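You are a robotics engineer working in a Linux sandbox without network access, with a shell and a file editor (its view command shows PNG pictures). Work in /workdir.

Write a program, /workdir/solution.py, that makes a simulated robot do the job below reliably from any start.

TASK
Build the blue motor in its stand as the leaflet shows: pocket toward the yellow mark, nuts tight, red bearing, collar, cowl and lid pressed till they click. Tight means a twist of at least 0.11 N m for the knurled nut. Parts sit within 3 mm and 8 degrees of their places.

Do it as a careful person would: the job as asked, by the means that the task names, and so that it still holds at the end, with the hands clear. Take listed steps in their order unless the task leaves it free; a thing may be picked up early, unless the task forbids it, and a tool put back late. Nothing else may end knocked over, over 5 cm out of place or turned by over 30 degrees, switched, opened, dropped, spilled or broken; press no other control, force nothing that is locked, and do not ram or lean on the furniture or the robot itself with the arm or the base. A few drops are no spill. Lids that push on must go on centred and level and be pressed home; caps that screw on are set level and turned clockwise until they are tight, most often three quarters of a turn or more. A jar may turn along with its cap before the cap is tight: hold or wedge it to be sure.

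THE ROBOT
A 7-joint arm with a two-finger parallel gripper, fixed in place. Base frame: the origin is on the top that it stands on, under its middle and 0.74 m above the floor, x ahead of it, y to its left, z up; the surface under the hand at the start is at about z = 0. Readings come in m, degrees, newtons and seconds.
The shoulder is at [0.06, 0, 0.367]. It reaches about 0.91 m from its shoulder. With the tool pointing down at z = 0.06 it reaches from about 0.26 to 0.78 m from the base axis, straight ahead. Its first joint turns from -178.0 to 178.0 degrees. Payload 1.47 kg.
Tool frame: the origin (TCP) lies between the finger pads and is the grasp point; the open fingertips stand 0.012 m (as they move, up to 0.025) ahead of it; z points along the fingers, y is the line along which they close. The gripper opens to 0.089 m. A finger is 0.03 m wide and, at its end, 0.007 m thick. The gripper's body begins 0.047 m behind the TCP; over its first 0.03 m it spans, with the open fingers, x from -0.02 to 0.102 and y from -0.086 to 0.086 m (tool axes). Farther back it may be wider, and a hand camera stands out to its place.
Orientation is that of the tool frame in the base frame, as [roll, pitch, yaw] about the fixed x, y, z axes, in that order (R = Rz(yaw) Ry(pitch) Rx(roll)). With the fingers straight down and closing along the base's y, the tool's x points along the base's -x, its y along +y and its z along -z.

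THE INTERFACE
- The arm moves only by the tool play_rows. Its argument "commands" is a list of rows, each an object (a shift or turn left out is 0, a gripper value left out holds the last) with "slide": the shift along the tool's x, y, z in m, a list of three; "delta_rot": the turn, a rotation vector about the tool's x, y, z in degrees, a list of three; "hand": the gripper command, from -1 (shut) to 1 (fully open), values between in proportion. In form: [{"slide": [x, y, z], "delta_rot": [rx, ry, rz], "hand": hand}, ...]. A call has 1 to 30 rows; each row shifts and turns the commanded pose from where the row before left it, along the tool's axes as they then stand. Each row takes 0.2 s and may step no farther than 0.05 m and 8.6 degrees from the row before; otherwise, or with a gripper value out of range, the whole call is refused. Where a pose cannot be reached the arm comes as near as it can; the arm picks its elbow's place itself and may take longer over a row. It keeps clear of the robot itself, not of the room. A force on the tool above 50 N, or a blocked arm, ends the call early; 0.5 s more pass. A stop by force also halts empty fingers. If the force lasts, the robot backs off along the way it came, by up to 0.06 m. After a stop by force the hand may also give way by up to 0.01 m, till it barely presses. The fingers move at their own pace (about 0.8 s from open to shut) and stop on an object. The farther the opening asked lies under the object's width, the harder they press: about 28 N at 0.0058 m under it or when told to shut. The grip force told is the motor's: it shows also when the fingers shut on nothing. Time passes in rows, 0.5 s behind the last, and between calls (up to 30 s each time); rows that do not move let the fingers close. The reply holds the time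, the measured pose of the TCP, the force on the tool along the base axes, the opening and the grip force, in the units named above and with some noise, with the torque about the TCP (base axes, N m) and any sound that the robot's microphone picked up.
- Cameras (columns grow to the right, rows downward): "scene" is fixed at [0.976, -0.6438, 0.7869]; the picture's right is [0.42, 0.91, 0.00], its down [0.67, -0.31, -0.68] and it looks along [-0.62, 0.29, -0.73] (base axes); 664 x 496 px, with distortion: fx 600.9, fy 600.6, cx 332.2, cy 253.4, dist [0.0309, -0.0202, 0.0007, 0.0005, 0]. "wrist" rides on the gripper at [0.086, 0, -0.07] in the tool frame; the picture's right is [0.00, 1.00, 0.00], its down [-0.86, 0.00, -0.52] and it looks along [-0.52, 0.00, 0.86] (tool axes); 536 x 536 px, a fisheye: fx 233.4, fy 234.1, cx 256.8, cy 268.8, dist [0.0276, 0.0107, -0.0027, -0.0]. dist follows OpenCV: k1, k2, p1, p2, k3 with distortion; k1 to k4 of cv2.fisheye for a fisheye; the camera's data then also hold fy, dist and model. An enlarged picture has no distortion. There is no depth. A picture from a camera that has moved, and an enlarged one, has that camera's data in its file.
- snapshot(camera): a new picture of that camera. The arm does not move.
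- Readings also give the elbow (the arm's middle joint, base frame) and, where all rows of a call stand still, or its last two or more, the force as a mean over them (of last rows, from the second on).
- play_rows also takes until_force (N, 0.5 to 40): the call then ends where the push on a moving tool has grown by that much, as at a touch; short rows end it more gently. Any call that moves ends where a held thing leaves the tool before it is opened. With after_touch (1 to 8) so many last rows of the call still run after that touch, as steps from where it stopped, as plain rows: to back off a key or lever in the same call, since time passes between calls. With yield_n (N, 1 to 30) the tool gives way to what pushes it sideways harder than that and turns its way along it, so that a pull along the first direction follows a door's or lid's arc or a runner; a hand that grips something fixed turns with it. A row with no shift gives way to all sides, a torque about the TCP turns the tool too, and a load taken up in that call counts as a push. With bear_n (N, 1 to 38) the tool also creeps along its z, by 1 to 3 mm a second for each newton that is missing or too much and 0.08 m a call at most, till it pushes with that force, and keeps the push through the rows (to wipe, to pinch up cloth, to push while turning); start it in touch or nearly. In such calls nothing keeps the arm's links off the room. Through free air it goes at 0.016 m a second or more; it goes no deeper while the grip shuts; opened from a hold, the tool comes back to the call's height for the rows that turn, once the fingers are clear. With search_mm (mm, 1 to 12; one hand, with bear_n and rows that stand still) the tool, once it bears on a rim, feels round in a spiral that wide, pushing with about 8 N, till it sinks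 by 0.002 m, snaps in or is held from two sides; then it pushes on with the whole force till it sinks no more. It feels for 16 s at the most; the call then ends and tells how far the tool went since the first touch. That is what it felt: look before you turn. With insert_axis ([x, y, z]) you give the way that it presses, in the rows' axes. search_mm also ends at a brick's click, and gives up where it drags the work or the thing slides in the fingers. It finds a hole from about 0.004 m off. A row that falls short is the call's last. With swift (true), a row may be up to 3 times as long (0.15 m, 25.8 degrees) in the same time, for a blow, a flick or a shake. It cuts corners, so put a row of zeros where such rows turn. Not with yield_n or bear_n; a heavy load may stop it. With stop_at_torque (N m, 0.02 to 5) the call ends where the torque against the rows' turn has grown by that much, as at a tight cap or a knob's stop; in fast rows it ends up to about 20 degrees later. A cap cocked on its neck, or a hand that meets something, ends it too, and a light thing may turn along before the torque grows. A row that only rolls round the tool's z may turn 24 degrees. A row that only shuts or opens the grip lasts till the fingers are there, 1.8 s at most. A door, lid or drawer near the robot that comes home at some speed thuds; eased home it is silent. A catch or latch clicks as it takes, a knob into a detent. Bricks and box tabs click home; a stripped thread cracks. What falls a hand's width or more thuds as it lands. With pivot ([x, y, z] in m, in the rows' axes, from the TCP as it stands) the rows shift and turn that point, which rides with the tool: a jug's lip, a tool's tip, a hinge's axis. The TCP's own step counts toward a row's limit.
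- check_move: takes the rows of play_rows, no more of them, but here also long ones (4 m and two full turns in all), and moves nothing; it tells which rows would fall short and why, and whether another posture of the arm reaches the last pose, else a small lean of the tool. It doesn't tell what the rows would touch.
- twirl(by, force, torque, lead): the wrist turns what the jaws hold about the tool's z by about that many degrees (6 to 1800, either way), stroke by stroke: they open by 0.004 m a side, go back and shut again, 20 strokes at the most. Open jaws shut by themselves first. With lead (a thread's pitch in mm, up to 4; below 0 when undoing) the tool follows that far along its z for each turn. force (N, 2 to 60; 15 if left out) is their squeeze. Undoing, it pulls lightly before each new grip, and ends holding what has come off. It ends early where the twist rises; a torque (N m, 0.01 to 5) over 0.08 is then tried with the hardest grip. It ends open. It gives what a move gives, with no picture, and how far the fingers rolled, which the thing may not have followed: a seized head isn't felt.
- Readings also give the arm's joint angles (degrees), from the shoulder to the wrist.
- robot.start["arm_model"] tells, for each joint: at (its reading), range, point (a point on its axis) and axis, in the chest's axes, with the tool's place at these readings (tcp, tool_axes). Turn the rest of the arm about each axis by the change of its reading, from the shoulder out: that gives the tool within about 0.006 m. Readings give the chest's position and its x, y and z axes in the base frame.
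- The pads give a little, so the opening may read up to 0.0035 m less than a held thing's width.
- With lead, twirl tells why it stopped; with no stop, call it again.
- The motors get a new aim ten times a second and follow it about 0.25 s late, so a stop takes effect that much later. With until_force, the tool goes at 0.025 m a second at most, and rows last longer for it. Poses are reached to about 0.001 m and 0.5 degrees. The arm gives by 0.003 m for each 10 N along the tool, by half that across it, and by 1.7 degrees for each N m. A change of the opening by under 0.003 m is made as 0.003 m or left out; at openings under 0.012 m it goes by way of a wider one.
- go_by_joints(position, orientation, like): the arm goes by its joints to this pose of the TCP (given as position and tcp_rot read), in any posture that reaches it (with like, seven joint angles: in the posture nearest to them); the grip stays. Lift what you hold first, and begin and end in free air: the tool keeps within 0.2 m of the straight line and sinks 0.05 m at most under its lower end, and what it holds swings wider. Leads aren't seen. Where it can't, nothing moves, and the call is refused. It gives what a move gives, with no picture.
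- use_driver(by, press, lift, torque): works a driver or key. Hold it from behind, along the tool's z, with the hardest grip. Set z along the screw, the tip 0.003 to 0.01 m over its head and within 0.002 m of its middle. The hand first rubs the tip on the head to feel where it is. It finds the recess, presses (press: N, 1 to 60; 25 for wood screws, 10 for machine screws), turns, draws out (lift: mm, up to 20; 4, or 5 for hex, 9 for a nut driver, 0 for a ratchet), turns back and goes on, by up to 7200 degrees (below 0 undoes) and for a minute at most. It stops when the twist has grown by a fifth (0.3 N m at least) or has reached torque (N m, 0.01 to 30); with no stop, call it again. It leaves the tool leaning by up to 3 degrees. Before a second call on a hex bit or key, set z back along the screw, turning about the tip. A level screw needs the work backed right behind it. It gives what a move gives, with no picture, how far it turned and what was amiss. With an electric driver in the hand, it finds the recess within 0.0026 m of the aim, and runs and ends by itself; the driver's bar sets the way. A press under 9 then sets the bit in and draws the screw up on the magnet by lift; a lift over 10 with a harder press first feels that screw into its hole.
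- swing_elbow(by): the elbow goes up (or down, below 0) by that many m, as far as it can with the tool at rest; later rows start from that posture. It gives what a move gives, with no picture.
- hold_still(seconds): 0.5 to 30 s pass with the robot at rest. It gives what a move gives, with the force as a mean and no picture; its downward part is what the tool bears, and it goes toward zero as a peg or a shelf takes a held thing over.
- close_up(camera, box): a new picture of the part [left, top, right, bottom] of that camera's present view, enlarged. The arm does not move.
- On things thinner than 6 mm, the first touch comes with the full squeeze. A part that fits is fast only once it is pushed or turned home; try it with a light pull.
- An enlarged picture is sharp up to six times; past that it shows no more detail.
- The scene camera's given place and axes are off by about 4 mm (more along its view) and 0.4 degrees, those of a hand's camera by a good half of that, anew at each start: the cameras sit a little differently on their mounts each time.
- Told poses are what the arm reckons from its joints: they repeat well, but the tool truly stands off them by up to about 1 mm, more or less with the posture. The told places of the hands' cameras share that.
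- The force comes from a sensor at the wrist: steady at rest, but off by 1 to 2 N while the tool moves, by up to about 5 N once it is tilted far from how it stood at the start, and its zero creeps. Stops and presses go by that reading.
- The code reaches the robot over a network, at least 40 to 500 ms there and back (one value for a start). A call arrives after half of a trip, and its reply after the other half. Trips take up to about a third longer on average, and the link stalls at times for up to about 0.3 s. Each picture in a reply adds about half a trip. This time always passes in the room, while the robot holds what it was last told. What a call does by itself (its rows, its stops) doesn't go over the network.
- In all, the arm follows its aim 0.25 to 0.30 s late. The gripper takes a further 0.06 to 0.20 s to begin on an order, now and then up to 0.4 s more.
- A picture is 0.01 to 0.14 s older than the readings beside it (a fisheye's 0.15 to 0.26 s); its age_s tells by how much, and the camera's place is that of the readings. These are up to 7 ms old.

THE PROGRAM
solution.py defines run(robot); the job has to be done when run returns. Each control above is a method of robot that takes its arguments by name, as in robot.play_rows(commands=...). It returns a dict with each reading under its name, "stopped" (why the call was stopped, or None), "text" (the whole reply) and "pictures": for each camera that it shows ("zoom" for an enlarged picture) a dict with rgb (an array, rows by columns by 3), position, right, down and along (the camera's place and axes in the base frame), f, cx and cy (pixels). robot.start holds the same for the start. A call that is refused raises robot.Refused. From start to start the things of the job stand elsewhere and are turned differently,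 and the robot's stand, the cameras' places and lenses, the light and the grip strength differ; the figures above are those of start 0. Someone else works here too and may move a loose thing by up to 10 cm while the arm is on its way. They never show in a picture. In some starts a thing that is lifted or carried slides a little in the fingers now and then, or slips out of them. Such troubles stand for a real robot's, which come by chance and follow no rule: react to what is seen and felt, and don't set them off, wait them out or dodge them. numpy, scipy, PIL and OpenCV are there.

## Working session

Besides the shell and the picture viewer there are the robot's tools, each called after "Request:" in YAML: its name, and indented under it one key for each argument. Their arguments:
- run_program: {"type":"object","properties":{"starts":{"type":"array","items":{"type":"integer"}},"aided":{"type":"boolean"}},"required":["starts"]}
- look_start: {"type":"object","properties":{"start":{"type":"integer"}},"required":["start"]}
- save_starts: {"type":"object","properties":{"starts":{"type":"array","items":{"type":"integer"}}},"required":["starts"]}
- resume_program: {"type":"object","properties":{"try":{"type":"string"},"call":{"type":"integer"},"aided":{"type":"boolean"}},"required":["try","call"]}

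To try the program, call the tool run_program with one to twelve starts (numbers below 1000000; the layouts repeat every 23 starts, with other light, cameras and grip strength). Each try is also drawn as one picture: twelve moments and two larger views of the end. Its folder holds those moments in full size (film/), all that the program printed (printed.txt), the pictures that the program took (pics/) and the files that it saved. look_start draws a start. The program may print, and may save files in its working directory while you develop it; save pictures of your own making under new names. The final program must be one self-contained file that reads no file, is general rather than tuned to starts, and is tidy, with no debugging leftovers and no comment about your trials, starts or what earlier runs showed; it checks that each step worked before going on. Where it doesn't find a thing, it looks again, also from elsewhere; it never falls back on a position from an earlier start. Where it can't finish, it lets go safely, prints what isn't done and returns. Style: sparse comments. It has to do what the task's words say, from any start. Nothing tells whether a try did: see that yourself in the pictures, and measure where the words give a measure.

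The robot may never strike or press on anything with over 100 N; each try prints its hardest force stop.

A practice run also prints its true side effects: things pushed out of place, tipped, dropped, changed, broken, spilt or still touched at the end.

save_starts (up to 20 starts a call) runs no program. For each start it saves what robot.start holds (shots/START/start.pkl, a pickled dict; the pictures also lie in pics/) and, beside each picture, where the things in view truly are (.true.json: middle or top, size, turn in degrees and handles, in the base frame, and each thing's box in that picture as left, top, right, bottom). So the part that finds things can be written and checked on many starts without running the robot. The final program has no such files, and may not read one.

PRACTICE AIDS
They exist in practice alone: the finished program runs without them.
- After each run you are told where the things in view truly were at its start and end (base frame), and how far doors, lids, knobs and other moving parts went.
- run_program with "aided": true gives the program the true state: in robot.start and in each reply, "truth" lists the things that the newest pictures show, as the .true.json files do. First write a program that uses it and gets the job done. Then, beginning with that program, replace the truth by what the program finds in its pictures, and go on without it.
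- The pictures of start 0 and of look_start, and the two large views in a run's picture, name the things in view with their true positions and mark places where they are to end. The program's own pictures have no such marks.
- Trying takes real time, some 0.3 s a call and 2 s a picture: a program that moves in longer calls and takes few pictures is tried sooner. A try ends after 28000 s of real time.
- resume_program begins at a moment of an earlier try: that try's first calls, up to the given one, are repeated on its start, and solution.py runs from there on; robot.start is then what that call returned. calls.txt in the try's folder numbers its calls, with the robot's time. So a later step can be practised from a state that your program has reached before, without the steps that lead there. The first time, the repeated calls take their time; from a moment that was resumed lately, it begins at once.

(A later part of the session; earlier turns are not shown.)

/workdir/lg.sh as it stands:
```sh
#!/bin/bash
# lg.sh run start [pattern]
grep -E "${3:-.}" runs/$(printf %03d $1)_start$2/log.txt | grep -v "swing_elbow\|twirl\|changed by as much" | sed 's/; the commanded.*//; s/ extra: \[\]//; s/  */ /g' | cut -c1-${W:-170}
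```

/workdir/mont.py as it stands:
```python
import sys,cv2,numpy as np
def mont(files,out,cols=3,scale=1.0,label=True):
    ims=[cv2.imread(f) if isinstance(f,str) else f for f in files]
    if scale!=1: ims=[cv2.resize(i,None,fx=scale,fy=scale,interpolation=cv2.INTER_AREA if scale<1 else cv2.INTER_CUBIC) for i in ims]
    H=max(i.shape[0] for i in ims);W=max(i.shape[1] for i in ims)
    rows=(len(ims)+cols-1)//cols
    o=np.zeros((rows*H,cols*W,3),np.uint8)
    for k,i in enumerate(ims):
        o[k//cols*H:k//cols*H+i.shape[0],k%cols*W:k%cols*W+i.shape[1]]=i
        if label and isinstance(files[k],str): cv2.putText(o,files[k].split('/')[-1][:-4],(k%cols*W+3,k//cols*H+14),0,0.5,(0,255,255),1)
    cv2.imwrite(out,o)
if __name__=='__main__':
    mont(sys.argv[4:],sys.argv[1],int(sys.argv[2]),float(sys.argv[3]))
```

Request:
run_program:
  starts: [1024,1025,1026,1027,1028,1029,1030,1031,1032,1033,1034,1035]

```text
start 1024: the program ran to its end; ended at 2544 s after 1031 calls; force stops 0; side effects: none; picture: runs/070_start1024/film.png
truly, at the start (base frame, m): drive end shield middle [0.335, 0.336, 0.04], turned 43.0 degrees; blue motor stator middle [0.227, 0.241, 0.025], turned -38.0 degrees; cage rotor middle [0.437, 0.685, 0.064], turned 29.0 degrees; bearing spacer middle [0.471, 0.49, 0.004], turned 1.0 degrees; green sealed bearing middle [0.236, 0.6, 0.004], turned -132.0 degrees; fan end shield middle [0.415, 0.376, 0.009], turned -52.0 degrees; cooling fan middle [0.602, 0.531, 0.006], turned -44.0 degrees; little yellow capacitor middle [0.031, 0.434, 0.022], turned 10.0 degrees; red sealed bearing middle [0.392, 0.537, 0.004], turned 11.0 degrees; knurled nut middle [0.178, 0.505, 0.007], turned -173.0 degrees; knurled nut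 middle [0.57, 0.485, 0.007], turned 62.0 degrees; knurled nut middle [0.19, 0.319, 0.007], turned 35.0 degrees; knurled nut middle [0.242, 0.39, 0.007], turned 160.0 degrees; fan collar middle [0.461, 0.339, 0.004], turned 142.0 degrees; blue fan cowl middle [0.532, 0.58, 0.018], turned 146.0 degrees; pocket lid middle [0.176, 0.372, 0.009], turned 101.0 degrees
truly, at the end (base frame, m): drive end shield middle [0.301, 0.478, 0.08], turned 45.0 degrees; blue motor stator middle [0.313, 0.466, 0.074], turned 46.0 degrees; fan end shield middle [0.301, 0.478, 0.105], turned 45.0 degrees; cooling fan middle [0.301, 0.478, 0.121], turned -45.0 degrees; knurled nut middle [0.301, 0.515, 0.114], turned 113.0 degrees; knurled nut middle [0.338, 0.478, 0.114], turned 36.0 degrees; knurled nut middle [0.263, 0.477, 0.114], turned -16.0 degrees; knurled nut middle [0.301, 0.44, 0.114], turned 116.0 degrees; blue fan cowl middle [0.301, 0.478, 0.125], turned 141.0 degrees; pocket lid middle [0.336, 0.444, 0.092], turned -18.0 degrees; rotor rest middle [0.371, 0.633, 0.024], turned 45.0 degrees; leaflet middle [-0.011, 0.611, 0.133], turned 48.0 degrees
built 16 calls 1031 real 1629 cpu 89

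start 1025: the program ran to its end; ended at 2024 s after 934 calls; force stops 0; side effects: none; picture: runs/070_start1025/film.png
truly, at the start (base frame, m): drive end shield middle [0.158, -0.322, 0.04], turned -92.0 degrees; blue motor stator middle [0.171, -0.185, 0.025], turned 12.0 degrees; cage rotor middle [0.717, -0.206, 0.064], turned -93.0 degrees; bearing spacer middle [0.281, -0.142, 0.004], turned -53.0 degrees; green sealed bearing middle [0.531, -0.305, 0.004], turned 123.0 degrees; fan end shield middle [0.452, -0.027, 0.009], turned 0.0 degrees; cooling fan middle [0.341, -0.189, 0.006], turned 143.0 degrees; little yellow capacitor middle [0.3, -0.294, 0.022], turned -87.0 degrees; red sealed bearing middle [0.219, -0.038, 0.004], turned -41.0 degrees; knurled nut middle [0.358, -0.123, 0.007], turned 128.0 degrees; knurled nut middle [0.329, -0.068, 0.007], turned 167.0 degrees; knurled nut middle [0.526, -0.216, 0.007], turned 145.0 degrees; knurled nut middle [0.739, -0.357, 0.007], turned -109.0 degrees; fan collar middle [0.49, -0.254, 0.004], turned 120.0 degrees; blue fan cowl middle [0.747, -0.29, 0.018], turned -164.0 degrees; pocket lid middle [0.314, -0.024, 0.009], turned 6.0 degrees
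truly, at the end (base frame, m): drive end shield middle [0.45, -0.175, 0.08], turned -90.0 degrees; blue motor stator middle [0.449, -0.192, 0.074], turned -2.0 degrees; fan end shield middle [0.45, -0.175, 0.105], turned -1.0 degrees; cooling fan middle [0.45, -0.175, 0.121], turned -172.0 degrees; knurled nut middle [0.476, -0.149, 0.114], turned 166.0 degrees; knurled nut middle [0.423, -0.149, 0.114], turned -159.0 degrees; knurled nut middle [0.423, -0.202, 0.114], turned 147.0 degrees; knurled nut middle [0.476, -0.202, 0.114], turned -103.0 degrees; blue fan cowl middle [0.45, -0.175, 0.125], turned -141.0 degrees; pocket lid middle [0.448, -0.225, 0.093], turned -78.0 degrees; rotor rest middle [0.61, -0.115, 0.024], turned 0.0 degrees; leaflet middle [0.53, 0.136, 0.133], turned 0.0 degrees
built 16 calls 934 real 1418 cpu 60

start 1026: the program ran to its end; ended at 2118 s after 933 calls; force stops 0; side effects: none; picture: runs/070_start1026/film.png
truly, at the start (base frame, m): drive end shield middle [0.328, -0.132, 0.04], turned -48.0 degrees; blue motor stator middle [0.11, -0.18, 0.025], turned 146.0 degrees; cage rotor middle [0.658, 0.011, 0.064], turned -19.0 degrees; bearing spacer middle [0.419, -0.244, 0.004], turned -42.0 degrees; green sealed bearing middle [0.227, -0.157, 0.004], turned 144.0 degrees; fan end shield middle [0.684, -0.296, 0.009], turned -176.0 degrees; cooling fan middle [0.678, -0.168, 0.006], turned 10.0 degrees; little yellow capacitor middle [0.192, -0.015, 0.022], turned 172.0 degrees; red sealed bearing middle [0.524, -0.03, 0.004], turned -108.0 degrees; knurled nut middle [0.288, -0.006, 0.007], turned 64.0 degrees; knurled nut middle [0.208, -0.243, 0.007], turned -171.0 degrees; knurled nut middle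 [0.379, -0.226, 0.007], turned -152.0 degrees; knurled nut middle [0.445, -0.285, 0.007], turned -94.0 degrees; fan collar middle [0.429, -0.321, 0.004], turned -103.0 degrees; blue fan cowl middle [0.825, -0.265, 0.018], turned 110.0 degrees; pocket lid middle [0.544, -0.23, 0.009], turned -128.0 degrees
truly, at the end (base frame, m): drive end shield middle [0.45, -0.125, 0.08], turned -90.0 degrees; blue motor stator middle [0.449, -0.142, 0.074], turned -1.0 degrees; fan end shield middle [0.45, -0.125, 0.105], turned 180.0 degrees; cooling fan middle [0.45, -0.125, 0.121], turned 20.0 degrees; knurled nut middle [0.423, -0.098, 0.114], turned 37.0 degrees; knurled nut middle [0.476, -0.152, 0.114], turned -143.0 degrees; knurled nut middle [0.476, -0.099, 0.114], turned -167.0 degrees; knurled nut middle [0.423, -0.151, 0.114], turned -84.0 degrees; blue fan cowl middle [0.45, -0.125, 0.125], turned 130.0 degrees; pocket lid middle [0.449, -0.174, 0.092], turned 168.0 degrees; rotor rest middle [0.61, -0.065, 0.024], turned 0.0 degrees; leaflet middle [0.413, 0.178, 0.133], turned -5.0 degrees
built 16 calls 933 real 1508 cpu 42

start 1027: the program ran to its end; ended at 2171 s after 862 calls; force stops 0; side effects: none; picture: runs/070_start1027/film.png
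truly, at the start (base frame, m): drive end shield middle [0.172, -0.39, 0.04], turned -82.0 degrees; blue motor stator middle [0.273, -0.306, 0.025], turned -93.0 degrees; cage rotor middle [0.49, -0.154, 0.064], turned -152.0 degrees; bearing spacer middle [0.52, -0.302, 0.004], turned 56.0 degrees; green sealed bearing middle [0.442, -0.342, 0.004], turned -39.0 degrees; fan end shield middle [0.726, -0.219, 0.009], turned -171.0 degrees; cooling fan middle [0.359, -0.205, 0.006], turned 179.0 degrees; little yellow capacitor middle [0.299, -0.143, 0.022], turned 123.0 degrees; red sealed bearing middle [0.545, -0.352, 0.004], turned -46.0 degrees; knurled nut middle [0.08, -0.328, 0.007], turned 51.0 degrees; knurled nut middle [0.492, -0.427, 0.007], turned -87.0 degrees; knurled nut middle [0.617, -0.269, 0.007], turned -141.0 degrees; knurled nut middle [0.199, -0.215, 0.007], turned 40.0 degrees; fan collar middle [0.714, -0.322, 0.004], turned -100.0 degrees; blue fan cowl middle [0.803, -0.318, 0.018], turned 137.0 degrees; pocket lid middle [0.532, -0.053, 0.009], turned -145.0 degrees
truly, at the end (base frame, m): drive end shield middle [0.451, -0.225, 0.08], turned -90.0 degrees; blue motor stator middle [0.451, -0.242, 0.074], turned 0.0 degrees; fan end shield middle [0.451, -0.225, 0.105], turned 180.0 degrees; cooling fan middle [0.451, -0.225, 0.121], turned -148.0 degrees; knurled nut middle [0.477, -0.252, 0.114], turned 109.0 degrees; knurled nut middle [0.424, -0.252, 0.114], turned -69.0 degrees; knurled nut middle [0.477, -0.199, 0.114], turned -162.0 degrees; knurled nut middle [0.424, -0.199, 0.114], turned 69.0 degrees; blue fan cowl middle [0.451, -0.225, 0.125], turned 161.0 degrees; pocket lid middle [0.451, -0.274, 0.092], turned 132.0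 degrees; rotor rest middle [0.61, -0.165, 0.024], turned 0.0 degrees; leaflet middle [0.476, 0.106, 0.133], turned -6.0 degrees
built 16 calls 862 real 1396 cpu 44

start 1028: the program ran to its end; ended at 2130 s after 902 calls; force stops 0; side effects: none; picture: runs/070_start1028/film.png
truly, at the start (base frame, m): drive end shield middle [0.272, -0.028, 0.04], turned -84.0 degrees; blue motor stator middle [0.118, -0.222, 0.025], turned -173.0 degrees; cage rotor middle [0.592, 0.019, 0.064], turned -143.0 degrees; bearing spacer middle [0.376, -0.14, 0.004], turned -94.0 degrees; green sealed bearing middle [0.509, 0.035, 0.004], turned 16.0 degrees; fan end shield middle [0.584, -0.224, 0.009], turned -65.0 degrees; cooling fan middle [0.385, -0.014, 0.006], turned 167.0 degrees; little yellow capacitor middle [0.527, -0.063, 0.022], turned 73.0 degrees; red sealed bearing middle [0.322, -0.177, 0.004], turned 131.0 degrees; knurled nut middle [0.299, -0.228, 0.007], turned -62.0 degrees; knurled nut middle [0.324, -0.284, 0.007], turned -35.0 degrees; knurled nut middle [0.479, -0.252, 0.007], turned -70.0 degrees; knurled nut middle [0.658, -0.179, 0.007], turned 84.0 degrees; fan collar middle [0.375, -0.196, 0.004], turned 49.0 degrees; blue fan cowl middle [0.7, -0.253, 0.018], turned -134.0 degrees; pocket lid middle [0.202, -0.189, 0.009], turned 86.0 degrees
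truly, at the end (base frame, m): drive end shield middle [0.45, -0.125, 0.08], turned -90.0 degrees; blue motor stator middle [0.451, -0.141, 0.074], turned 2.0 degrees; fan end shield middle [0.451, -0.124, 0.105], turned -1.0 degrees; cooling fan middle [0.45, -0.124, 0.121], turned 121.0 degrees; knurled nut middle [0.424, -0.151, 0.114], turned -34.0 degrees; knurled nut middle [0.424, -0.098, 0.114], turned -21.0 degrees; knurled nut middle [0.477, -0.098, 0.114], turned -91.0 degrees; knurled nut middle [0.477, -0.151, 0.114], turned 80.0 degrees; blue fan cowl middle [0.451, -0.124, 0.125], turned -111.0 degrees; pocket lid middle [0.452, -0.174, 0.092], turned 50.0 degrees; rotor rest middle [0.61, -0.065, 0.024], turned 0.0 degrees; leaflet middle [0.525, 0.197, 0.133], turned -9.0 degrees
built 16 calls 902 real 1421 cpu 55

start 1029: the program ran to its end; ended at 2237 s after 1013 calls; force stops 0; side effects: none; picture: runs/070_start1029/film.png
truly, at the start (base frame, m): drive end shield middle [0.29, 0.065, 0.04], turned -32.0 degrees; blue motor stator middle [0.29, 0.204, 0.025], turned 124.0 degrees; cage rotor middle [0.45, 0.343, 0.064], turned -3.0 degrees; bearing spacer middle [0.196, 0.428, 0.004], turned -107.0 degrees; green sealed bearing middle [0.291, 0.468, 0.004], turned 88.0 degrees; fan end shield middle [0.505, 0.58, 0.009], turned 7.0 degrees; cooling fan middle [0.686, 0.522, 0.006], turned -75.0 degrees; little yellow capacitor middle [0.117, 0.245, 0.022], turned 126.0 degrees; red sealed bearing middle [0.197, 0.253, 0.004], turned -92.0 degrees; knurled nut middle [0.27, 0.418, 0.007], turned 73.0 degrees; knurled nut middle [0.456, 0.258, 0.007], turned 27.0 degrees; knurled nut middle [0.487, 0.411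, 0.007], turned -6.0 degrees; knurled nut middle [0.472, 0.498, 0.007], turned -171.0 degrees; fan collar middle [0.337, 0.152, 0.004], turned -54.0 degrees; blue fan cowl middle [0.605, 0.482, 0.018], turned -23.0 degrees; pocket lid middle [0.116, 0.4, 0.009], turned 78.0 degrees
truly, at the end (base frame, m): drive end shield middle [0.301, 0.337, 0.08], turned 45.0 degrees; blue motor stator middle [0.312, 0.325, 0.074], turned 44.0 degrees; fan end shield middle [0.301, 0.337, 0.105], turned -46.0 degrees; cooling fan middle [0.301, 0.336, 0.121], turned -59.0 degrees; knurled nut middle [0.301, 0.374, 0.114], turned 4.0 degrees; knurled nut middle [0.301, 0.299, 0.114], turned 26.0 degrees; knurled nut middle [0.263, 0.337, 0.114], turned -41.0 degrees; knurled nut middle [0.338, 0.337, 0.114], turned 152.0 degrees; blue fan cowl middle [0.301, 0.337, 0.125], turned -19.0 degrees; pocket lid middle [0.335, 0.302, 0.093], turned -54.0 degrees; rotor rest middle [0.371, 0.491, 0.024], turned 45.0 degrees; leaflet middle [-0.006, 0.509, 0.133], turned 43.0 degrees
built 16 calls 1013 real 1539 cpu 69

start 1030: the program ran to its end; ended at 1919 s after 875 calls; force stops 0; side effects: none; picture: runs/070_start1030/film.png
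truly, at the start (base frame, m): drive end shield middle [0.108, 0.374, 0.04], turned 129.0 degrees; blue motor stator middle [0.23, 0.276, 0.025], turned -126.0 degrees; cage rotor middle [0.273, 0.48, 0.064], turned 137.0 degrees; bearing spacer middle [0.223, 0.514, 0.004], turned -27.0 degrees; green sealed bearing middle [0.044, 0.422, 0.004], turned 61.0 degrees; fan end shield middle [0.341, 0.726, 0.009], turned -9.0 degrees; cooling fan middle [0.567, 0.469, 0.006], turned -163.0 degrees; little yellow capacitor middle [0.222, 0.186, 0.022], turned 38.0 degrees; red sealed bearing middle [0.034, 0.246, 0.004], turned 15.0 degrees; knurled nut middle [0.123, 0.453, 0.007], turned -51.0 degrees; knurled nut middle [0.258, 0.658, 0.007], turned -53.0 degrees; knurled nut middle [0.339, 0.501, 0.007], turned -160.0 degrees; knurled nut middle [0.382, 0.439, 0.007], turned 157.0 degrees; fan collar middle [0.429, 0.603, 0.004], turned 15.0 degrees; blue fan cowl middle [0.461, 0.484, 0.018], turned 145.0 degrees; pocket lid middle [0.334, 0.362, 0.009], turned 82.0 degrees
truly, at the end (base frame, m): drive end shield middle [0.23, 0.407, 0.08], turned 134.0 degrees; blue motor stator middle [0.241, 0.395, 0.074], turned 43.0 degrees; fan end shield middle [0.23, 0.407, 0.105], turned -46.0 degrees; cooling fan middle [0.23, 0.407, 0.121], turned -161.0 degrees; knurled nut middle [0.23, 0.444, 0.114], turned -138.0 degrees; knurled nut middle [0.268, 0.406, 0.114], turned -105.0 degrees; knurled nut middle [0.23, 0.369, 0.114], turned 110.0 degrees; knurled nut middle [0.193, 0.407, 0.114], turned 114.0 degrees; fan collar middle [0.23, 0.407, 0.131], turned 12.0 degrees; blue fan cowl middle [0.23, 0.407, 0.125], turned 140.0 degrees; pocket lid middle [0.263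, 0.371, 0.092], turned -138.0 degrees; rotor rest middle [0.301, 0.562, 0.024], turned 45.0 degrees
built 16 calls 875 real 1370 cpu 63

start 1031: the program ran to its end; ended at 2148 s after 921 calls; force stops 0; side effects: none; picture: runs/070_start1031/film.png
truly, at the start (base frame, m): drive end shield middle [0.484, 0.125, 0.04], turned 118.0 degrees; blue motor stator middle [0.369, 0.22, 0.025], turned -130.0 degrees; cage rotor middle [0.643, 0.571, 0.064], turned 169.0 degrees; bearing spacer middle [0.409, 0.349, 0.004], turned -150.0 degrees; green sealed bearing middle [0.62, 0.404, 0.004], turned -30.0 degrees; fan end shield middle [0.609, 0.239, 0.009], turned -117.0 degrees; cooling fan middle [0.464, 0.518, 0.006], turned -23.0 degrees; little yellow capacitor middle [0.395, 0.452, 0.022], turned 100.0 degrees; red sealed bearing middle [0.377, 0.401, 0.004], turned -106.0 degrees; knurled nut middle [0.44, 0.253, 0.007], turned 146.0 degrees; knurled nut middle [0.731, 0.277, 0.007], turned -77.0 degrees; knurled nut middle [0.385, 0.298, 0.007], turned 36.0 degrees; knurled nut middle [0.685, 0.26, 0.007], turned 69.0 degrees; fan collar middle [0.672, 0.392, 0.004], turned 60.0 degrees; blue fan cowl middle [0.712, 0.522, 0.018], turned -19.0 degrees; pocket lid middle [0.368, 0.083, 0.009], turned -45.0 degrees
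truly, at the end (base frame, m): drive end shield middle [0.513, 0.336, 0.08], turned 134.0 degrees; blue motor stator middle [0.524, 0.324, 0.074], turned 44.0 degrees; cage rotor middle [0.512, 0.336, 0.074], turned 168.0 degrees; fan end shield middle [0.512, 0.336, 0.105], turned -46.0 degrees; cooling fan middle [0.512, 0.336, 0.121], turned -30.0 degrees; little yellow capacitor middle [0.395, 0.452, 0.022], turned 100.0 degrees; knurled nut middle [0.513, 0.374, 0.114], turned 123.0 degrees; knurled nut middle [0.55, 0.336, 0.114], turned -81.0 degrees; knurled nut middle [0.512, 0.299, 0.114], turned 28.0 degrees; knurled nut middle [0.475, 0.336, 0.114], turned 66.0 degrees; fan collar middle [0.512, 0.336, 0.131], turned 74.0 degrees; blue fan cowl middle [0.756, 0.306, 0.018], turned -138.0 degrees; pocket lid middle [0.368, 0.083, 0.009], turned -45.0 degrees; rotor rest middle [0.583, 0.491, 0.024], turned 45.0 degrees; leaflet middle [0.222, 0.484, 0.133], turned 46.0 degrees
Stopped: the cowl was not found. Not done: cowl, capacitor, lid
built 13 calls 921 real 1461 cpu 99

start 1032: the program ran to its end; ended at 2124 s after 926 calls; force stops 0; side effects: none; picture: runs/070_start1032/film.png
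truly, at the start (base frame, m): drive end shield middle [0.503, -0.128, 0.04], turned 0.0 degrees; blue motor stator middle [0.203, -0.038, 0.025], turned -1.0 degrees; cage rotor middle [0.832, -0.088, 0.064], turned 157.0 degrees; bearing spacer middle [0.574, -0.161, 0.004], turned 64.0 degrees; green sealed bearing middle [0.852, -0.196, 0.004], turned -65.0 degrees; fan end shield middle [0.727, -0.152, 0.009], turned -14.0 degrees; cooling fan middle [0.837, 0.026, 0.006], turned 2.0 degrees; little yellow capacitor middle [0.354, 0.166, 0.022], turned -44.0 degrees; red sealed bearing middle [0.459, 0.174, 0.004], turned 139.0 degrees; knurled nut middle [0.389, 0.023, 0.007], turned 113.0 degrees; knurled nut middle [0.587, -0.219, 0.007], turned -50.0 degrees; knurled nut middle [0.311, 0.022, 0.007], turned -156.0 degrees; knurled nut middle [0.76, -0.031, 0.007], turned -134.0 degrees; fan collar middle [0.395, -0.204, 0.004], turned -15.0 degrees; blue fan cowl middle [0.674, -0.064, 0.018], turned 174.0 degrees; pocket lid middle [0.407, -0.134, 0.009], turned -21.0 degrees
truly, at the end (base frame, m): drive end shield middle [0.5, -0.025, 0.08], turned 0.0 degrees; blue motor stator middle [0.501, -0.042, 0.074], turned 1.0 degrees; fan end shield middle [0.501, -0.025, 0.105], turned 0.0 degrees; cooling fan middle [0.5, -0.025, 0.121], turned 4.0 degrees; knurled nut middle [0.527, 0.001, 0.114], turned 60.0 degrees; knurled nut middle [0.474, 0.002, 0.114], turned -60.0 degrees; knurled nut middle [0.473, -0.051, 0.114], turned 177.0 degrees; knurled nut middle [0.526, -0.052, 0.114], turned -163.0 degrees; blue fan cowl middle [0.501, -0.025, 0.125], turned 179.0 degrees; pocket lid middle [0.501, -0.074, 0.092], turned -91.0 degrees; rotor rest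 middle [0.66, 0.035, 0.024], turned 0.0 degrees; leaflet middle [0.446, 0.316, 0.133], turned -1.0 degrees
built 16 calls 926 real 1473 cpu 52

start 1033: the program ran to its end; ended at 1824 s after 848 calls; force stops 0; side effects: none; picture: runs/070_start1033/film.png
truly, at the start (base frame, m): drive end shield middle [0.178, -0.358, 0.04], turned 34.0 degrees; blue motor stator middle [0.29, -0.278, 0.025], turned -35.0 degrees; cage rotor middle [0.46, -0.305, 0.064], turned -29.0 degrees; bearing spacer middle [0.422, -0.395, 0.004], turned -177.0 degrees; green sealed bearing middle [0.258, -0.519, 0.004], turned -6.0 degrees; fan end shield middle [0.398, -0.534, 0.009], turned 65.0 degrees; cooling fan middle [0.586, -0.519, 0.006], turned 23.0 degrees; little yellow capacitor middle [0.256, -0.175, 0.022], turned 50.0 degrees; red sealed bearing middle [0.169, -0.228, 0.004], turned -88.0 degrees; knurled nut middle [0.337, -0.495, 0.007], turned -29.0 degrees; knurled nut middle [0.221, -0.248, 0.007], turned -169.0 degrees; knurled nut middle [0.226, -0.433, 0.007], turned 80.0 degrees; knurled nut middle [0.048, -0.327, 0.007], turned 79.0 degrees; fan collar middle [0.511, -0.363, 0.004], turned 111.0 degrees; blue fan cowl middle [0.541, -0.604, 0.018], turned -40.0 degrees; pocket lid middle [0.358, -0.185, 0.009], turned 104.0 degrees
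truly, at the end (base frame, m): drive end shield middle [0.336, -0.371, 0.08], turned 45.0 degrees; blue motor stator middle [0.325, -0.383, 0.074], turned -45.0 degrees; fan end shield middle [0.337, -0.371, 0.105], turned 44.0 degrees; cooling fan middle [0.337, -0.371, 0.121], turned 13.0 degrees; knurled nut middle [0.374, -0.371, 0.114], turned -59.0 degrees; knurled nut middle [0.337, -0.334, 0.114], turned 168.0 degrees; knurled nut middle [0.299, -0.371, 0.114], turned 130.0 degrees; knurled nut middle [0.336, -0.409, 0.114], turned 102.0 degrees; blue fan cowl middle [0.337, -0.371, 0.125], turned -33.0 degrees; pocket lid middle [0.302, -0.406, 0.092], turned 1.0 degrees; rotor rest middle [0.492, -0.442, 0.024], turned -45.0 degrees; leaflet middle [0.601, -0.169, 0.133], turned -50.0 degrees
built 16 calls 848 real 1325 cpu 44

start 1034: the program ran to its end; ended at 2243 s after 965 calls; force stops 0; side effects: none; picture: runs/070_start1034/film.png
truly, at the start (base frame, m): drive end shield middle [0.338, 0.093, 0.04], turned 102.0 degrees; blue motor stator middle [0.161, 0.292, 0.025], turned -119.0 degrees; cage rotor middle [0.593, 0.484, 0.064], turned -50.0 degrees; bearing spacer middle [0.381, 0.449, 0.004], turned -28.0 degrees; green sealed bearing middle [0.31, 0.426, 0.004], turned 146.0 degrees; fan end shield middle [0.522, 0.35, 0.009], turned 42.0 degrees; cooling fan middle [0.56, 0.562, 0.006], turned 137.0 degrees; little yellow capacitor middle [0.259, 0.322, 0.022], turned -133.0 degrees; red sealed bearing middle [0.191, 0.105, 0.004], turned -72.0 degrees; knurled nut middle [0.59, 0.38, 0.007], turned -32.0 degrees; knurled nut middle [0.3, 0.234, 0.007], turned -19.0 degrees; knurled nut middle [0.53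, 0.462, 0.007], turned -130.0 degrees; knurled nut middle [0.419, 0.394, 0.007], turned 3.0 degrees; fan collar middle [0.482, 0.574, 0.004], turned 139.0 degrees; blue fan cowl middle [0.708, 0.458, 0.018], turned -161.0 degrees; pocket lid middle [0.202, 0.194, 0.009], turned -89.0 degrees
truly, at the end (base frame, m): drive end shield middle [0.371, 0.335, 0.08], turned 135.0 degrees; blue motor stator middle [0.383, 0.323, 0.074], turned 44.0 degrees; fan end shield middle [0.371, 0.336, 0.105], turned 44.0 degrees; cooling fan middle [0.371, 0.335, 0.121], turned 134.0 degrees; knurled nut middle [0.409, 0.335, 0.114], turned -55.0 degrees; knurled nut middle [0.371, 0.373, 0.114], turned -38.0 degrees; knurled nut middle [0.334, 0.335, 0.114], turned -153.0 degrees; knurled nut middle [0.371, 0.298, 0.114], turned -16.0 degrees; blue fan cowl middle [0.371, 0.336, 0.125], turned -151.0 degrees; pocket lid middle [0.405, 0.3, 0.092], turned -157.0 degrees; rotor rest middle [0.442, 0.491, 0.024], turned 45.0 degrees; leaflet middle [0.186, 0.583, 0.133], turned 46.0 degrees
built 16 calls 965 real 1534 cpu 59

start 1035: the program ran to its end; ended at 2466 s after 1068 calls; force stops 0; side effects: none; picture: runs/070_start1035/film.png
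truly, at the start (base frame, m): drive end shield middle [0.232, -0.139, 0.04], turned 130.0 degrees; blue motor stator middle [0.117, -0.186, 0.025], turned -27.0 degrees; cage rotor middle [0.388, -0.349, 0.064], turned -56.0 degrees; bearing spacer middle [0.622, -0.367, 0.004], turned -162.0 degrees; green sealed bearing middle [0.708, -0.28, 0.004], turned 99.0 degrees; fan end shield middle [0.7, -0.354, 0.009], turned -89.0 degrees; cooling fan middle [0.468, -0.056, 0.006], turned -32.0 degrees; little yellow capacitor middle [0.503, -0.25, 0.022], turned 134.0 degrees; red sealed bearing middle [0.46, -0.371, 0.004], turned -106.0 degrees; knurled nut middle [0.487, -0.313, 0.007], turned -172.0 degrees; knurled nut middle [0.277, -0.411, 0.007], turned 16.0 degrees; knurled nut middle [0.532, -0.424, 0.007], turned -74.0 degrees; knurled nut middle [0.141, -0.415, 0.007], turned -118.0 degrees; fan collar middle [0.323, -0.165, 0.004], turned 43.0 degrees; blue fan cowl middle [0.571, -0.299, 0.018], turned -66.0 degrees; pocket lid middle [0.285, -0.31, 0.009], turned 15.0 degrees
truly, at the end (base frame, m): drive end shield middle [0.4, -0.225, 0.08], turned 90.0 degrees; blue motor stator middle [0.4, -0.241, 0.074], turned 1.0 degrees; green sealed bearing middle [0.512, -0.186, 0.006], turned 160.0 degrees; fan end shield middle [0.4, -0.224, 0.105], turned -90.0 degrees; cooling fan middle [0.4, -0.225, 0.121], turned -24.0 degrees; knurled nut middle [0.427, -0.198, 0.114], turned 164.0 degrees; knurled nut middle [0.374, -0.251, 0.114], turned 65.0 degrees; knurled nut middle [0.374, -0.198, 0.114], turned -67.0 degrees; knurled nut middle [0.427, -0.251, 0.114], turned -61.0 degrees; blue fan cowl middle [0.4, -0.224, 0.125], turned -35.0 degrees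; pocket lid middle [0.401, -0.274, 0.092], turned -21.0 degrees; rotor rest middle [0.56, -0.165, 0.024], turned 0.0 degrees; leaflet middle [0.363, 0.099, 0.133], turned -3.0 degrees
built 16 calls 1068 real 1656 cpu 172
```

```bash
cd /workdir && ./lg.sh 70 1031 | tail -42; echo ------; ./lg.sh 70 1035 | grep -n -i "green\|TROUBLE\|DONE\|NOT THERE" | head -50
```

```text
[775] sweep [-260. 100. 0.]
[782] sweep [ 20. 100. 0.]
[789] sweep [300. 100. 0.]
[797] sweep [-260. -120. 0.]
[804] sweep [ 20. -120. 0.]
[811] sweep [ 300. -120. 0.]
[818] sweep [-380. 0. 0.]
[825] sweep [-120. -0. 0.]
[832] sweep [160. -0. 0.]
[839] sweep [400. 0. 0.]
[847] sweep [-260. 100. 0.]
[854] sweep [ 20. 100. 0.]
[861] sweep [300. 100. 0.]
[869] sweep [-260. -120. 0.]
[876] sweep [ 20. -120. 0.]
[883] sweep [ 300. -120. 0.]
[890] sweep [-380. 0. 0.]
[897] sweep [-120. -0. 0.]
[904] sweep [160. -0. 0.]
[911] sweep [400. 0. 0.]
[914] locate cowl [ 2.4 0.7 107. ] yaw -0.2 q 0.17 
[917] locate cowl [ -3.9 -2.1 107. ] yaw -0.2 q 0.22 
[920] locate cowl [ -4.1 -1.7 107. ] yaw -0.2 q 0.19 
Traceback (most recent call last):
 File "solution.py", line 1917, in build
 try: _build(s)
 ~~~~~~^^^
 File "solution.py", line 1614, in build
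 self.persist(self.put_in, kind)
 ~~~~~~~~~~~~^^^^^^^^^^^^^^^^^^^
 File "solution.py", line 1625, in persist
 return step(*args)
 File "solution.py", line 1657, in put_in
 heading = self.bring(kind)
 File "solution.py", line 1687, in bring
 self.take(kind)
 ~~~~~~~~~^^^^^^
 File "solution.py", line 1494, in take
 part = self.choose(kind, last)
 File "solution.py", line 1484, in choose
 raise Missing(f"the {kind.name} was not found")
<run_path>.Missing: the cowl was not found
------
17:[135] DONE drive end shield t 205 shaft 
31:[180] DONE red bearing t 287 shaft 
36:[203] TROUBLE Slipped('a part slipped out of the fingers') stator [-276. 53.5 60.3]
53:[296] DONE stator t 513 shaft 
63:[325] DONE rotor t 586 shaft [ 0.2 -1.3 0. ]
71:[356] DONE spacer t 644 shaft [ 0.5 -1. 0. ]
72:[361] measure green bearing [308. -55.2 0. ] 0.87 
73:[370] lift green bearing [308. -55.2 0. ] cost 1.0 tilt 0 roll 0 w 21.6 [-0.4 -0. 26.7] 
76:[380] measure green bearing [253.7 -45.5 0. ] 1.00 
77:[392] lift green bearing [253.7 -45.6 0. ] cost 0.0 tilt 0 roll 0 w 21.6 [ 0.6 -0. 26.4] 
78:[394] in hand green d [ 0.2 -0.1 0. ] q 0.76 [253.3 -46.4 -0. ] w 21.6 
81:[396] TROUBLE Slipped('a part slipped out of the fingers') green bearing [ 94.6 -1.7 154.2]
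84:[411] measure green bearing [110.9 38.9 0. ] 0.70 extra: [('green', 0.55, [-79.0, 42.0]), ('green', 0.47, [271.0, -108.0]), ('green', 0.43, [272.0, -150.0])]
85:[417] lift FAIL green bearing [110.9 38.9 0. ] cost 6.4 tilt 0 roll 20 w 34.8 None 2
86:[422] measure green bearing [110.6 38.7 0. ] 0.70 extra: [('green', 0.55, [-79.0, 42.0]), ('green', 0.47, [271.0, -108.0]), ('green', 0.43, [272.0, -150.0])]
87:[428] lift FAIL green bearing [110.6 38.7 0. ] cost 8.1 tilt 0 roll 20 w 34.8 None 2
88:[433] measure MISS green bearing LYING 90 [-78.9 -28.6 0. ] 0.00 extra: [('green', 0.7, [111.0, 39.0]), ('green', 0.47, [271.0, -108.0]), ('green', 0.43, [272.0, -150.0])
89:[439] measure MISS green bearing LYING 255 [-79.2 42.2 0. ] 0.00 extra: [('green', 0.43, [272.0, -150.0])]
90:[445] measure green bearing [110.7 38.9 0. ] 0.72 extra: [('green', 0.43, [272.0, -150.0])]
91:[451] lift FAIL green bearing [110.7 38.9 0. ] cost 10.3 tilt 0 roll 20 w 34.8 None 2
102:[527] measure MISS green bearing LYING 180 [ 470.8 -167. 0. ] 0.40 extra: [('green', 0.89, [111.0, 39.0]), ('green', 0.47, [271.0, -108.0]), ('green', 0.43, [272.0, -150.
103:[532] measure green bearing LYING 360 [ 471.4 -157.3 0. ] 0.63 extra: [('green', 0.89, [111.0, 39.0]), ('green', 0.47, [271.0, -108.0]), ('green', 0.43, [272.0, -150.0]),
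104:[537] measure MISS green bearing LYING 180 [ 471.5 -218.7 0. ] 0.00 extra: [('green', 0.89, [111.0, 39.0]), ('green', 0.47, [271.0, -108.0]), ('green', 0.43, [272.0, -150
105:[542] measure green bearing LYING 360 [ 471.3 -156.5 0. ] 0.67 extra: [('green', 0.89, [111.0, 39.0]), ('green', 0.47, [271.0, -108.0]), ('green', 0.43, [272.0, -150.0]),
106:[547] measure MISS green bearing LYING 180 [ 471.5 -217.6 0. ] 0.00 extra: [('green', 0.89, [111.0, 39.0]), ('green', 0.47, [271.0, -108.0]), ('green', 0.43, [272.0, -150
107:[552] measure MISS green bearing LYING 273 [ 460.3 -227.5 0. ] 0.00 extra: [('green', 0.89, [111.0, 39.0]), ('green', 0.47, [271.0, -108.0]), ('green', 0.43, [272.0, -150
108:[557] measure MISS green bearing LYING 184 [473.4 -83.1 0. ] 0.00 extra: [('green', 0.89, [111.0, 39.0]), ('green', 0.47, [271.0, -108.0]), ('green', 0.43, [272.0, -150.0
109:[562] measure MISS green bearing LYING 0 [ 473.5 -197.9 0. ] 0.00 extra: [('green', 0.89, [111.0, 39.0]), ('green', 0.47, [271.0, -108.0]), ('green', 0.43, [272.0, -150.0
110:[567] measure MISS green bearing LYING 0 [ 472.4 -128.4 0. ] 0.33 extra: [('green', 0.89, [111.0, 39.0]), ('green', 0.47, [271.0, -108.0]), ('green', 0.43, [272.0, -150.0
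111:[572] measure MISS green bearing LYING 180 [ 472.6 -210. 0. ] 0.00 extra: [('green', 0.89, [111.0, 39.0]), ('green', 0.47, [271.0, -108.0]), ('green', 0.43, [272.0, -150.
112:[577] measure green bearing LYING 0 [ 471.5 -150. 0. ] 0.66 extra: [('green', 0.89, [111.0, 39.0]), ('green', 0.47, [271.0, -108.0]), ('green', 0.43, [272.0, -150.0]), ('
113:[580] locate green bearing [ 0.7 -1. 97. ] yaw 0.3 q 0.67 
114:[583] locate green bearing [ 0.5 -0.7 97. ] yaw 0.3 q 0.67 
115:[583] DONE green bearing t 979 shaft [ 0.5 -1. 0. ]
128:[636] DONE fan end shield t 1083 shaft [ 0.4 -0.9 0. ]
140:[694] DONE knurled nut t 1335 shaft [ 0.4 -0.9 0. ]
151:[755] DONE knurled nut t 1577 shaft [ 0.4 -0.9 0. ]
164:[820] DONE knurled nut t 1872 shaft [ 0.4 -0.9 0. ]
175:[881] DONE knurled nut t 2120 shaft [ 0.4 -0.9 0. ]
183:[911] DONE fan t 2172 shaft [-0.4 -0.5 0. ]
197:[957] DONE collar t 2253 shaft [-0.4 -0.5 0. ]
210:[994] DONE cowl t 2327 shaft [-0.4 -0.5 0. ]
219:[1027] DONE capacitor t 2389 shaft [-0.4 -0.5 0. ]
232:[1067] DONE lid t 2463 shaft [-0.4 -0.5 0. ]
```

```bash
cd /workdir && ./lg.sh 70 1031 | grep -n -i "cowl\|survey\|TROUBLE\|set_down" | cut -c1-330| head; W=400 ./lg.sh 70 1031 survey; cat pics.py; ls runs/070_start1035/pics | sed -n '1,400p' | awk -F_ '$1>=396 && $1<=432' | tr '\n' ' '; cat src/h_find.py
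```

```text
5:[62] survey [512.7 335.3 0. ] 44.8 mount [ 0.8 1.8 0.4 4.7 -0.1 2.5] [-1.3 -0.4 0. 0. 0.2 0. ] gain [0.91, 0.88, 0.86] drive:0.97 knurl:0.97 knurl:0.96 stato:0.83 space:0
9:[84] set_down [-89.4 104.7 0. ]
38:[192] set_down [-195.5 -0.2 0. ]
51:[261] set_down [ 44.4 120.3 0. ]
122:[574] set_down [ 44.6 -179.7 0. ]
146:[679] set_down [ 59.5 -119.8 0. ]
160:[728] measure cowl [272.2 -8.8 0. ] 0.96 
161:[739] lift cowl [272.5 -8.7 0. ] cost 8.2 tilt 38 roll 0 w 56.9 [-23.4 0. 41.3] 
164:[752] TROUBLE Slipped('a part slipped out of the fingers') cowl [ 77.7 -127.2 62.1]
167:[767] on stand cowl [] 
[62] survey [512.7 335.3 0. ] 44.8 mount [ 0.8 1.8 0.4 4.7 -0.1 2.5] [-1.3 -0.4 0. 0. 0.2 0. ] gain [0.91, 0.88, 0.86] drive:0.97 knurl:0.97 knurl:0.96 stato:0.83 space:0.93 lid:0.57 rotor:1.00 knurl:0.99 knurl:0.99 red b:0.98 colla:1.00 fan e:0.92 green:0.87 capac:0.83 fan:0.83 cowl:0.95 rotor:0.72 rotor:0.30
import sys,glob,json,cv2,re
from mont import mont
def zooms(run):
    """call number -> picture file"""
    calls=[l.split() for l in open(f'{run}/calls.txt')]; n=[int(c[0]) for c in calls if c[3]=='close_up']
    return dict(zip(n,sorted(glob.glob(f'{run}/pics/*zoom.png'),key=lambda f:int(re.findall(r'(\d+)_zoom',f)[0]))))
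if __name__=='__main__':
    ims=[]
    for a in sys.argv[3:]:
        r,s,c=a.split(':'); Z=zooms(f'runs/{int(r):03d}_start{s}'); lo,hi=(c.split('-')*2)[:2]
        for n in Z:
            if int(lo)<=n<=int(hi):
                im=cv2.imread(Z[n]); cv2.putText(im,f'{s}:{n}',(4,22),0,0.8,(0,255,255),2); ims.append(im)
    mont(ims,'v/a.png',int(sys.argv[1]),float(sys.argv[2]))
403_zoom.json 403_zoom.png 406_zoom.json 406_zoom.png 408_zoom.json 408_zoom.png 409_wrist.json 409_wrist.png 415_zoom.json 415_zoom.png 426_zoom.json 426_zoom.png 427_zoom.json 427_zoom.png 428_wrist.json 428_wrist.png # What each part looks like from above: colour, height, inner and outer radius (mm), and the share of it in that ring.
LOOKS = {
    DRIVE: [("white", 12, 16, 25, 1), ("white", 9, 28, 31, 1), ("white", 4, 0, 6, 0), ("white", 9, 48, 54, 0)],
    RED_BEARING: [("red", 8, 7.8, 10, 1), ("red", 8, 0, 5, 0), ("red", 8, 12.5, 16, 0)],
    STATOR: [("orange", 44, 20, 24, 1), ("blue", 50, 28.5, 31, 1), ("orange", 44, 0, 12, 0)],
    ROTOR: [("white", 78, 5, 14, 1), ("white", 78, 17, 21, 0), ("bench", 50, 0, 15, 0)],
    SPACER: [("brass", 7, 5, 6.8, 1), ("brass", 7, 0, 2.5, 0), ("brass", 7, 3, 3.8, 0), ("brass", 7, 9, 12, 0)],
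    GREEN_BEARING: [("green", 7, 6.8, 8.1, 1), ("green", 7, 0, 4, 0), ("green", 7, 10, 14, 0),
                    ("white", 7, 9.4, 10.4, 1)],
    SHIELD: [("white", 13, 7, 31, 1), ("white", 17, 0, 4, 0), ("white", 17, 5.5, 7, 1), ("white", 11, 48, 54, 0)],
    NUT: [("brass", 14, 4.5, 6.8, 1), ("brass", 14, 3.3, 4.2, 1), ("brass", 14, 0, 2, 0), ("brass", 14, 9, 12, 0)],
    FAN: [("white", 8, 5, 15, 1), ("white", 2, 17, 21, 1), ("white", 12, 0, 2.5, 0), ("white", 2, 26, 30, 0)],
    COLLAR: [("amber", 8, 4.2, 6.8, 1), ("brass", 8, 0, 2, 0), ("orange", 8, 10, 13, 0)],
    COWL: [("blue", 36, 0, 6, 1), ("blue", 36, 24.5, 27, 1), ("blue", 4, 25, 28, 1), ("blue", 20, 42, 48, 0)],
    CAPACITOR: [("brass", 44, 0, 2.5, 1), ("brass", 44, 3, 9.5, 1), ("yellow", 41, 9, 10.5, 1), ("bench", 4, 8, 12, 0),
                ("yellow", 24, 30, 36, 0)],
    LID: [("grey", 18, 0, 12.5, 1), ("grey", 18, 18, 22, 0)],
    LYING_DRIVE: [("white", 58, 24, 42, 0.3), ("white", 58, 0, 16, 0), ("white", 58, 52, 60, 0)],
    LYING_RED: [("white", 25, 0, 3, 1), ("white", 23, 6, 10, 0.2), ("white", 13, 16, 20, 0)],
    LYING_GREEN: [("white", 21, 0, 3, 1), ("white", 19, 5, 9, 0.2), ("white", 11, 14, 18, 0)],
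    LYING_ROTOR: [("bench", 16, 0, 15, 0), ("bench", 16, 25, 32, 1), ("blue", 16, 0, 15, 0), ("wood", 16, 0, 15, 0)],
    LYING_SHIELD: [("white", 64, 0, 3, 1), ("white", 64, 24, 31, 0.09), ("white", 64, 8, 42, 0)],
    LYING_NUT: [("golden", 8, 0, 2.5, 1), ("golden", 8, 2.5, 6, 1), ("golden", 8, 13, 16, 0)],
    LYING_SPACER: [("golden", 8, 0, 3, 1), ("golden", 8, 10, 13, 0)],
    LYING_COLLAR: [("amber", 8, 0, 3, 1), ("amber", 8, 10, 13, 0)],
    LYING_CAPACITOR: [("golden", 12, 0, 9, 1), ("bench", 12, 0, 9, 0), ("golden", 12, 27, 32, 0)],
    LYING_FAN: [("white", 38, 0, 4, 1), ("bench", 22, 14, 20, 1), ("white", 22, 27, 31, 0)],
    LYING_LID: [("grey", 24, 0, 7, 1), ("grey", 15, 20, 24, 0)],
    REST: [("wood", 48, 10, 28, 1), ("bench", 8, 0, 38, 0), ("wood", 8, 60, 68, 0)],
}


def colours(rgb):
    """How much each pixel is of each colour. Glare bleaches brass and shifts orange toward yellow."""
    hue, saturation, value = np.moveaxis(cv2.cvtColor(rgb, cv2.COLOR_RGB2HSV), -1, 0)

    def tint(middle, spread):
        return ramp(np.abs(wrap(hue - middle)), spread + 5, spread)

    reddish = ramp(hue + 20 * np.minimum(saturation, 0.65), 53, 50) * tint(30, 16)
    bench = tint(144, 35) * ramp(saturation, 0.06, 0.11) * ramp(saturation, 0.42, 0.34)
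    yellow = tint(52, 18) * ramp(value, 130, 160) * (1 - 0.55 * reddish)
    orange = reddish * ramp(saturation, 0.2, 0.3) * ramp(value, 70, 110)
    white = ramp(saturation, 0.22, 0.14) * ramp(value, 135, 160) * (1 - bench)
    return {"red": tint(0, 12) * ramp(saturation, 0.15, 0.3),
            "orange": orange,
            "amber": np.maximum(orange, 0.35 * yellow * ramp(saturation, 0.2, 0.3)),
            "golden": np.maximum(tint(48, 16) * ramp(saturation, 0.2, 0.3), 0.7 * white),
            "brass": np.maximum(yellow, white),
            "yellow": yellow * ramp(saturation, 0.1, 0.2),
            "wood": tint(33, 10) * ramp(saturation, 0.2, 0.3) * ramp(value, 70, 100),
            "green": tint(142, 14) * ramp(saturation, 0.2, 0.3) * ramp(value, 125, 150),
            "blue": tint(214, 12) * ramp(saturation, 0.22, 0.34),
            "grey": ramp(saturation, 0.12, 0.07) * ramp(value, 175, 155) * ramp(value, 45, 60),
            "white": white, "bench": bench}


def likeness(view, grid, kinds):
    """For each kind, how well its look fits at each cell of the grid."""
    shares = colours(view.rgb)
    pixels = cache(lambda z: np.clip(view.project(grid.points(z * MM)), -9, 1e4).astype(np.float32))
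    plan = cache(lambda colour, z: cv2.remap(shares[colour].astype(np.float32), pixels(z), None, cv2.INTER_LINEAR))
    scores = {}
    for kind in kinds:
        scores[kind] = view.holds(pixels(LOOKS[kind][0][1]), 8).astype(np.float32)
        for colour, z, inner, outer, due in LOOKS[kind]:
            share = grid.ring_mean(plan(colour, z), inner * MM, outer * MM)
            scores[kind] *= np.minimum(share / due, 1) if due else 1 - share
    return scores


def sight(view, kind, p, dropped):
    """The part of this kind that fits best near p; sure is the quality of the fit."""
    if kind.upright and kind not in ON_ITS_SIDE:
        shapes = (LYING_NUT, SLUMPED_NUT) if kind.upright is NUT else (kind,)
        roughs = (best_place(view, Part(shape, p), 0.006, 1.5 * MM, np.arange(0, 360, 5)) for shape in shapes)
        turned = (best_place(view, replace(rough, yaw=rough.yaw + a), 3 * MM, 0.75 * MM, range(-4, 5))
                  for rough in roughs for a in range(0, 360, 90))
        return max((fit_place([view], part) for part in turned), key=lambda part: part.sure)
    dropped, kind = dropped or kind.upright, kind.family
    turns = np.arange(0, 360 if kind is STATOR else 90, 3)
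    rough = best_place(view, Part(kind, p), 0.003 + 0.1 * (kind.radius + kind.height), 1.5 * MM, turns[::3])
    flat = fit_place([view], best_place(view, rough, 1.5 * MM, 0.75 * MM, turns - turns[-1] / 2))
    if dropped and kind in UPTURNED:
        over = fit_place([view], best_place(view, Part(UPTURNED[kind], flat.p, flat.yaw), 4 * MM, 0.5 * MM))
        if over.sure > 0.85:
            return over
    return fit_leaning(view, flat) if dropped and flat.sure < 0.7 and kind is not ROTOR else flat


def in_line(view, part, room):
    """Whether the line of sight to a part meets something in the room, before or behind it."""
    ray = part.p + LOOKS[part.kind][0][1] * MM * UP - view.origin
    line = view.origin + ray * (part.p[2] + np.arange(1, 150, 2)[:, None] * MM - view.origin[2]) / ray[2]
    return room.distance(line).min() <= 0


def spot_parts(view, grid, kinds, fixed, built, fallen):
    """The parts that stand in this view. A weak match in line with a better one, or with the motor, doesn't count."""
    found = []
    for kind, score in likeness(view, grid, kinds).items():
        count = 10 if kind is NUT or kind.upright else 4
        for like, xy in grid.peaks(score, 0.12, max(0.012, 0.7 * kind.radius), count):
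            if fixed.distance(fixed.ground(xy)[None] + MM * UP)[0] > 0:
                part = sight(view, kind, fixed.ground(xy), kind in fallen and like > 0.25)
                sure = part.sure * np.sqrt(like) * (0.8 if part.lean else 1)
                found.append(replace(part, kind=kind, sure=sure, dropped=kind.family in fallen))
    kept = []
    for part in sorted(found, key=lambda part: -part.sure):
        room = fixed.plus(built + kept)
        foot = part.p + MM * UP + circle(0.0 if part.dropped else 0.3 * part.kind.width / MM, 0, ANY, count=8)[:, :3]
        if part.sure > 0.3 and room.distance(foot).min() > 0 and (part.sure > 0.5 or not in_line(view, part, room)):
            kept.append(part)
    return kept


def find_leaflet(view, stand, yaw):
    """The middle of the leaflet's foot, its turn, and how much of the foot shows."""
    def foot(yaw):
        grid = Grid(middle, 0.32, 0.07, 2 * MM, yaw)
        shares = colours(view.plan(grid, 0.0))
        step = np.roll(shares["white"], -1, 0) * np.roll(shares["bench"], 2, 0) * np.roll(shares["bench"], 5, 0)
        score = cv2.blur(np.float32(step), (round(2 * LEAFLET_HALF / grid.cell), 1), borderType=cv2.BORDER_CONSTANT)
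        return *grid.peaks(score, -1, 0.1, 1)[0], yaw

    middle = stand + 0.23 * toward(yaw + 90)
    share, xy, yaw = max((foot(a) for a in yaw + np.arange(-14, 14.1, 0.5)), key=lambda fit: fit[0])
    return at_height(xy, 0), yaw, share
```

```bash
cd /workdir && python3 pics.py 4 0.6 70:1035:409-425 70:1035:578-584 && cp v/a.png v/b.png && python3 pics.py 4 0.6 70:1031:753-767 70:1031:808-812; W=300 ./lg.sh 70 1031 | sed -n 158,168p
```

```text
[723] locate collar [ 0.4 -0.1 127. ] yaw -0.2 q 0.65 
[723] DONE collar t 1882 shaft [0.2 0.4 0. ]
[728] measure cowl [272.2 -8.8 0. ] 0.96 
[739] lift cowl [272.5 -8.7 0. ] cost 8.2 tilt 38 roll 0 w 56.9 [-23.4 0. 41.3] 
[740] via [265.6 -7.4] [ -66.3 -161.9] [ -66.3 -161.9]
[752] * play_rows {} stopped in row 1: the held thing left the tool
[752] TROUBLE Slipped('a part slipped out of the fingers') cowl [ 77.7 -127.2 62.1]
[764] sweep [ 77.7 -127.2 0. ]
[764] after 
[767] on stand cowl [] 
[775] sweep [-260. 100. 0.]
```

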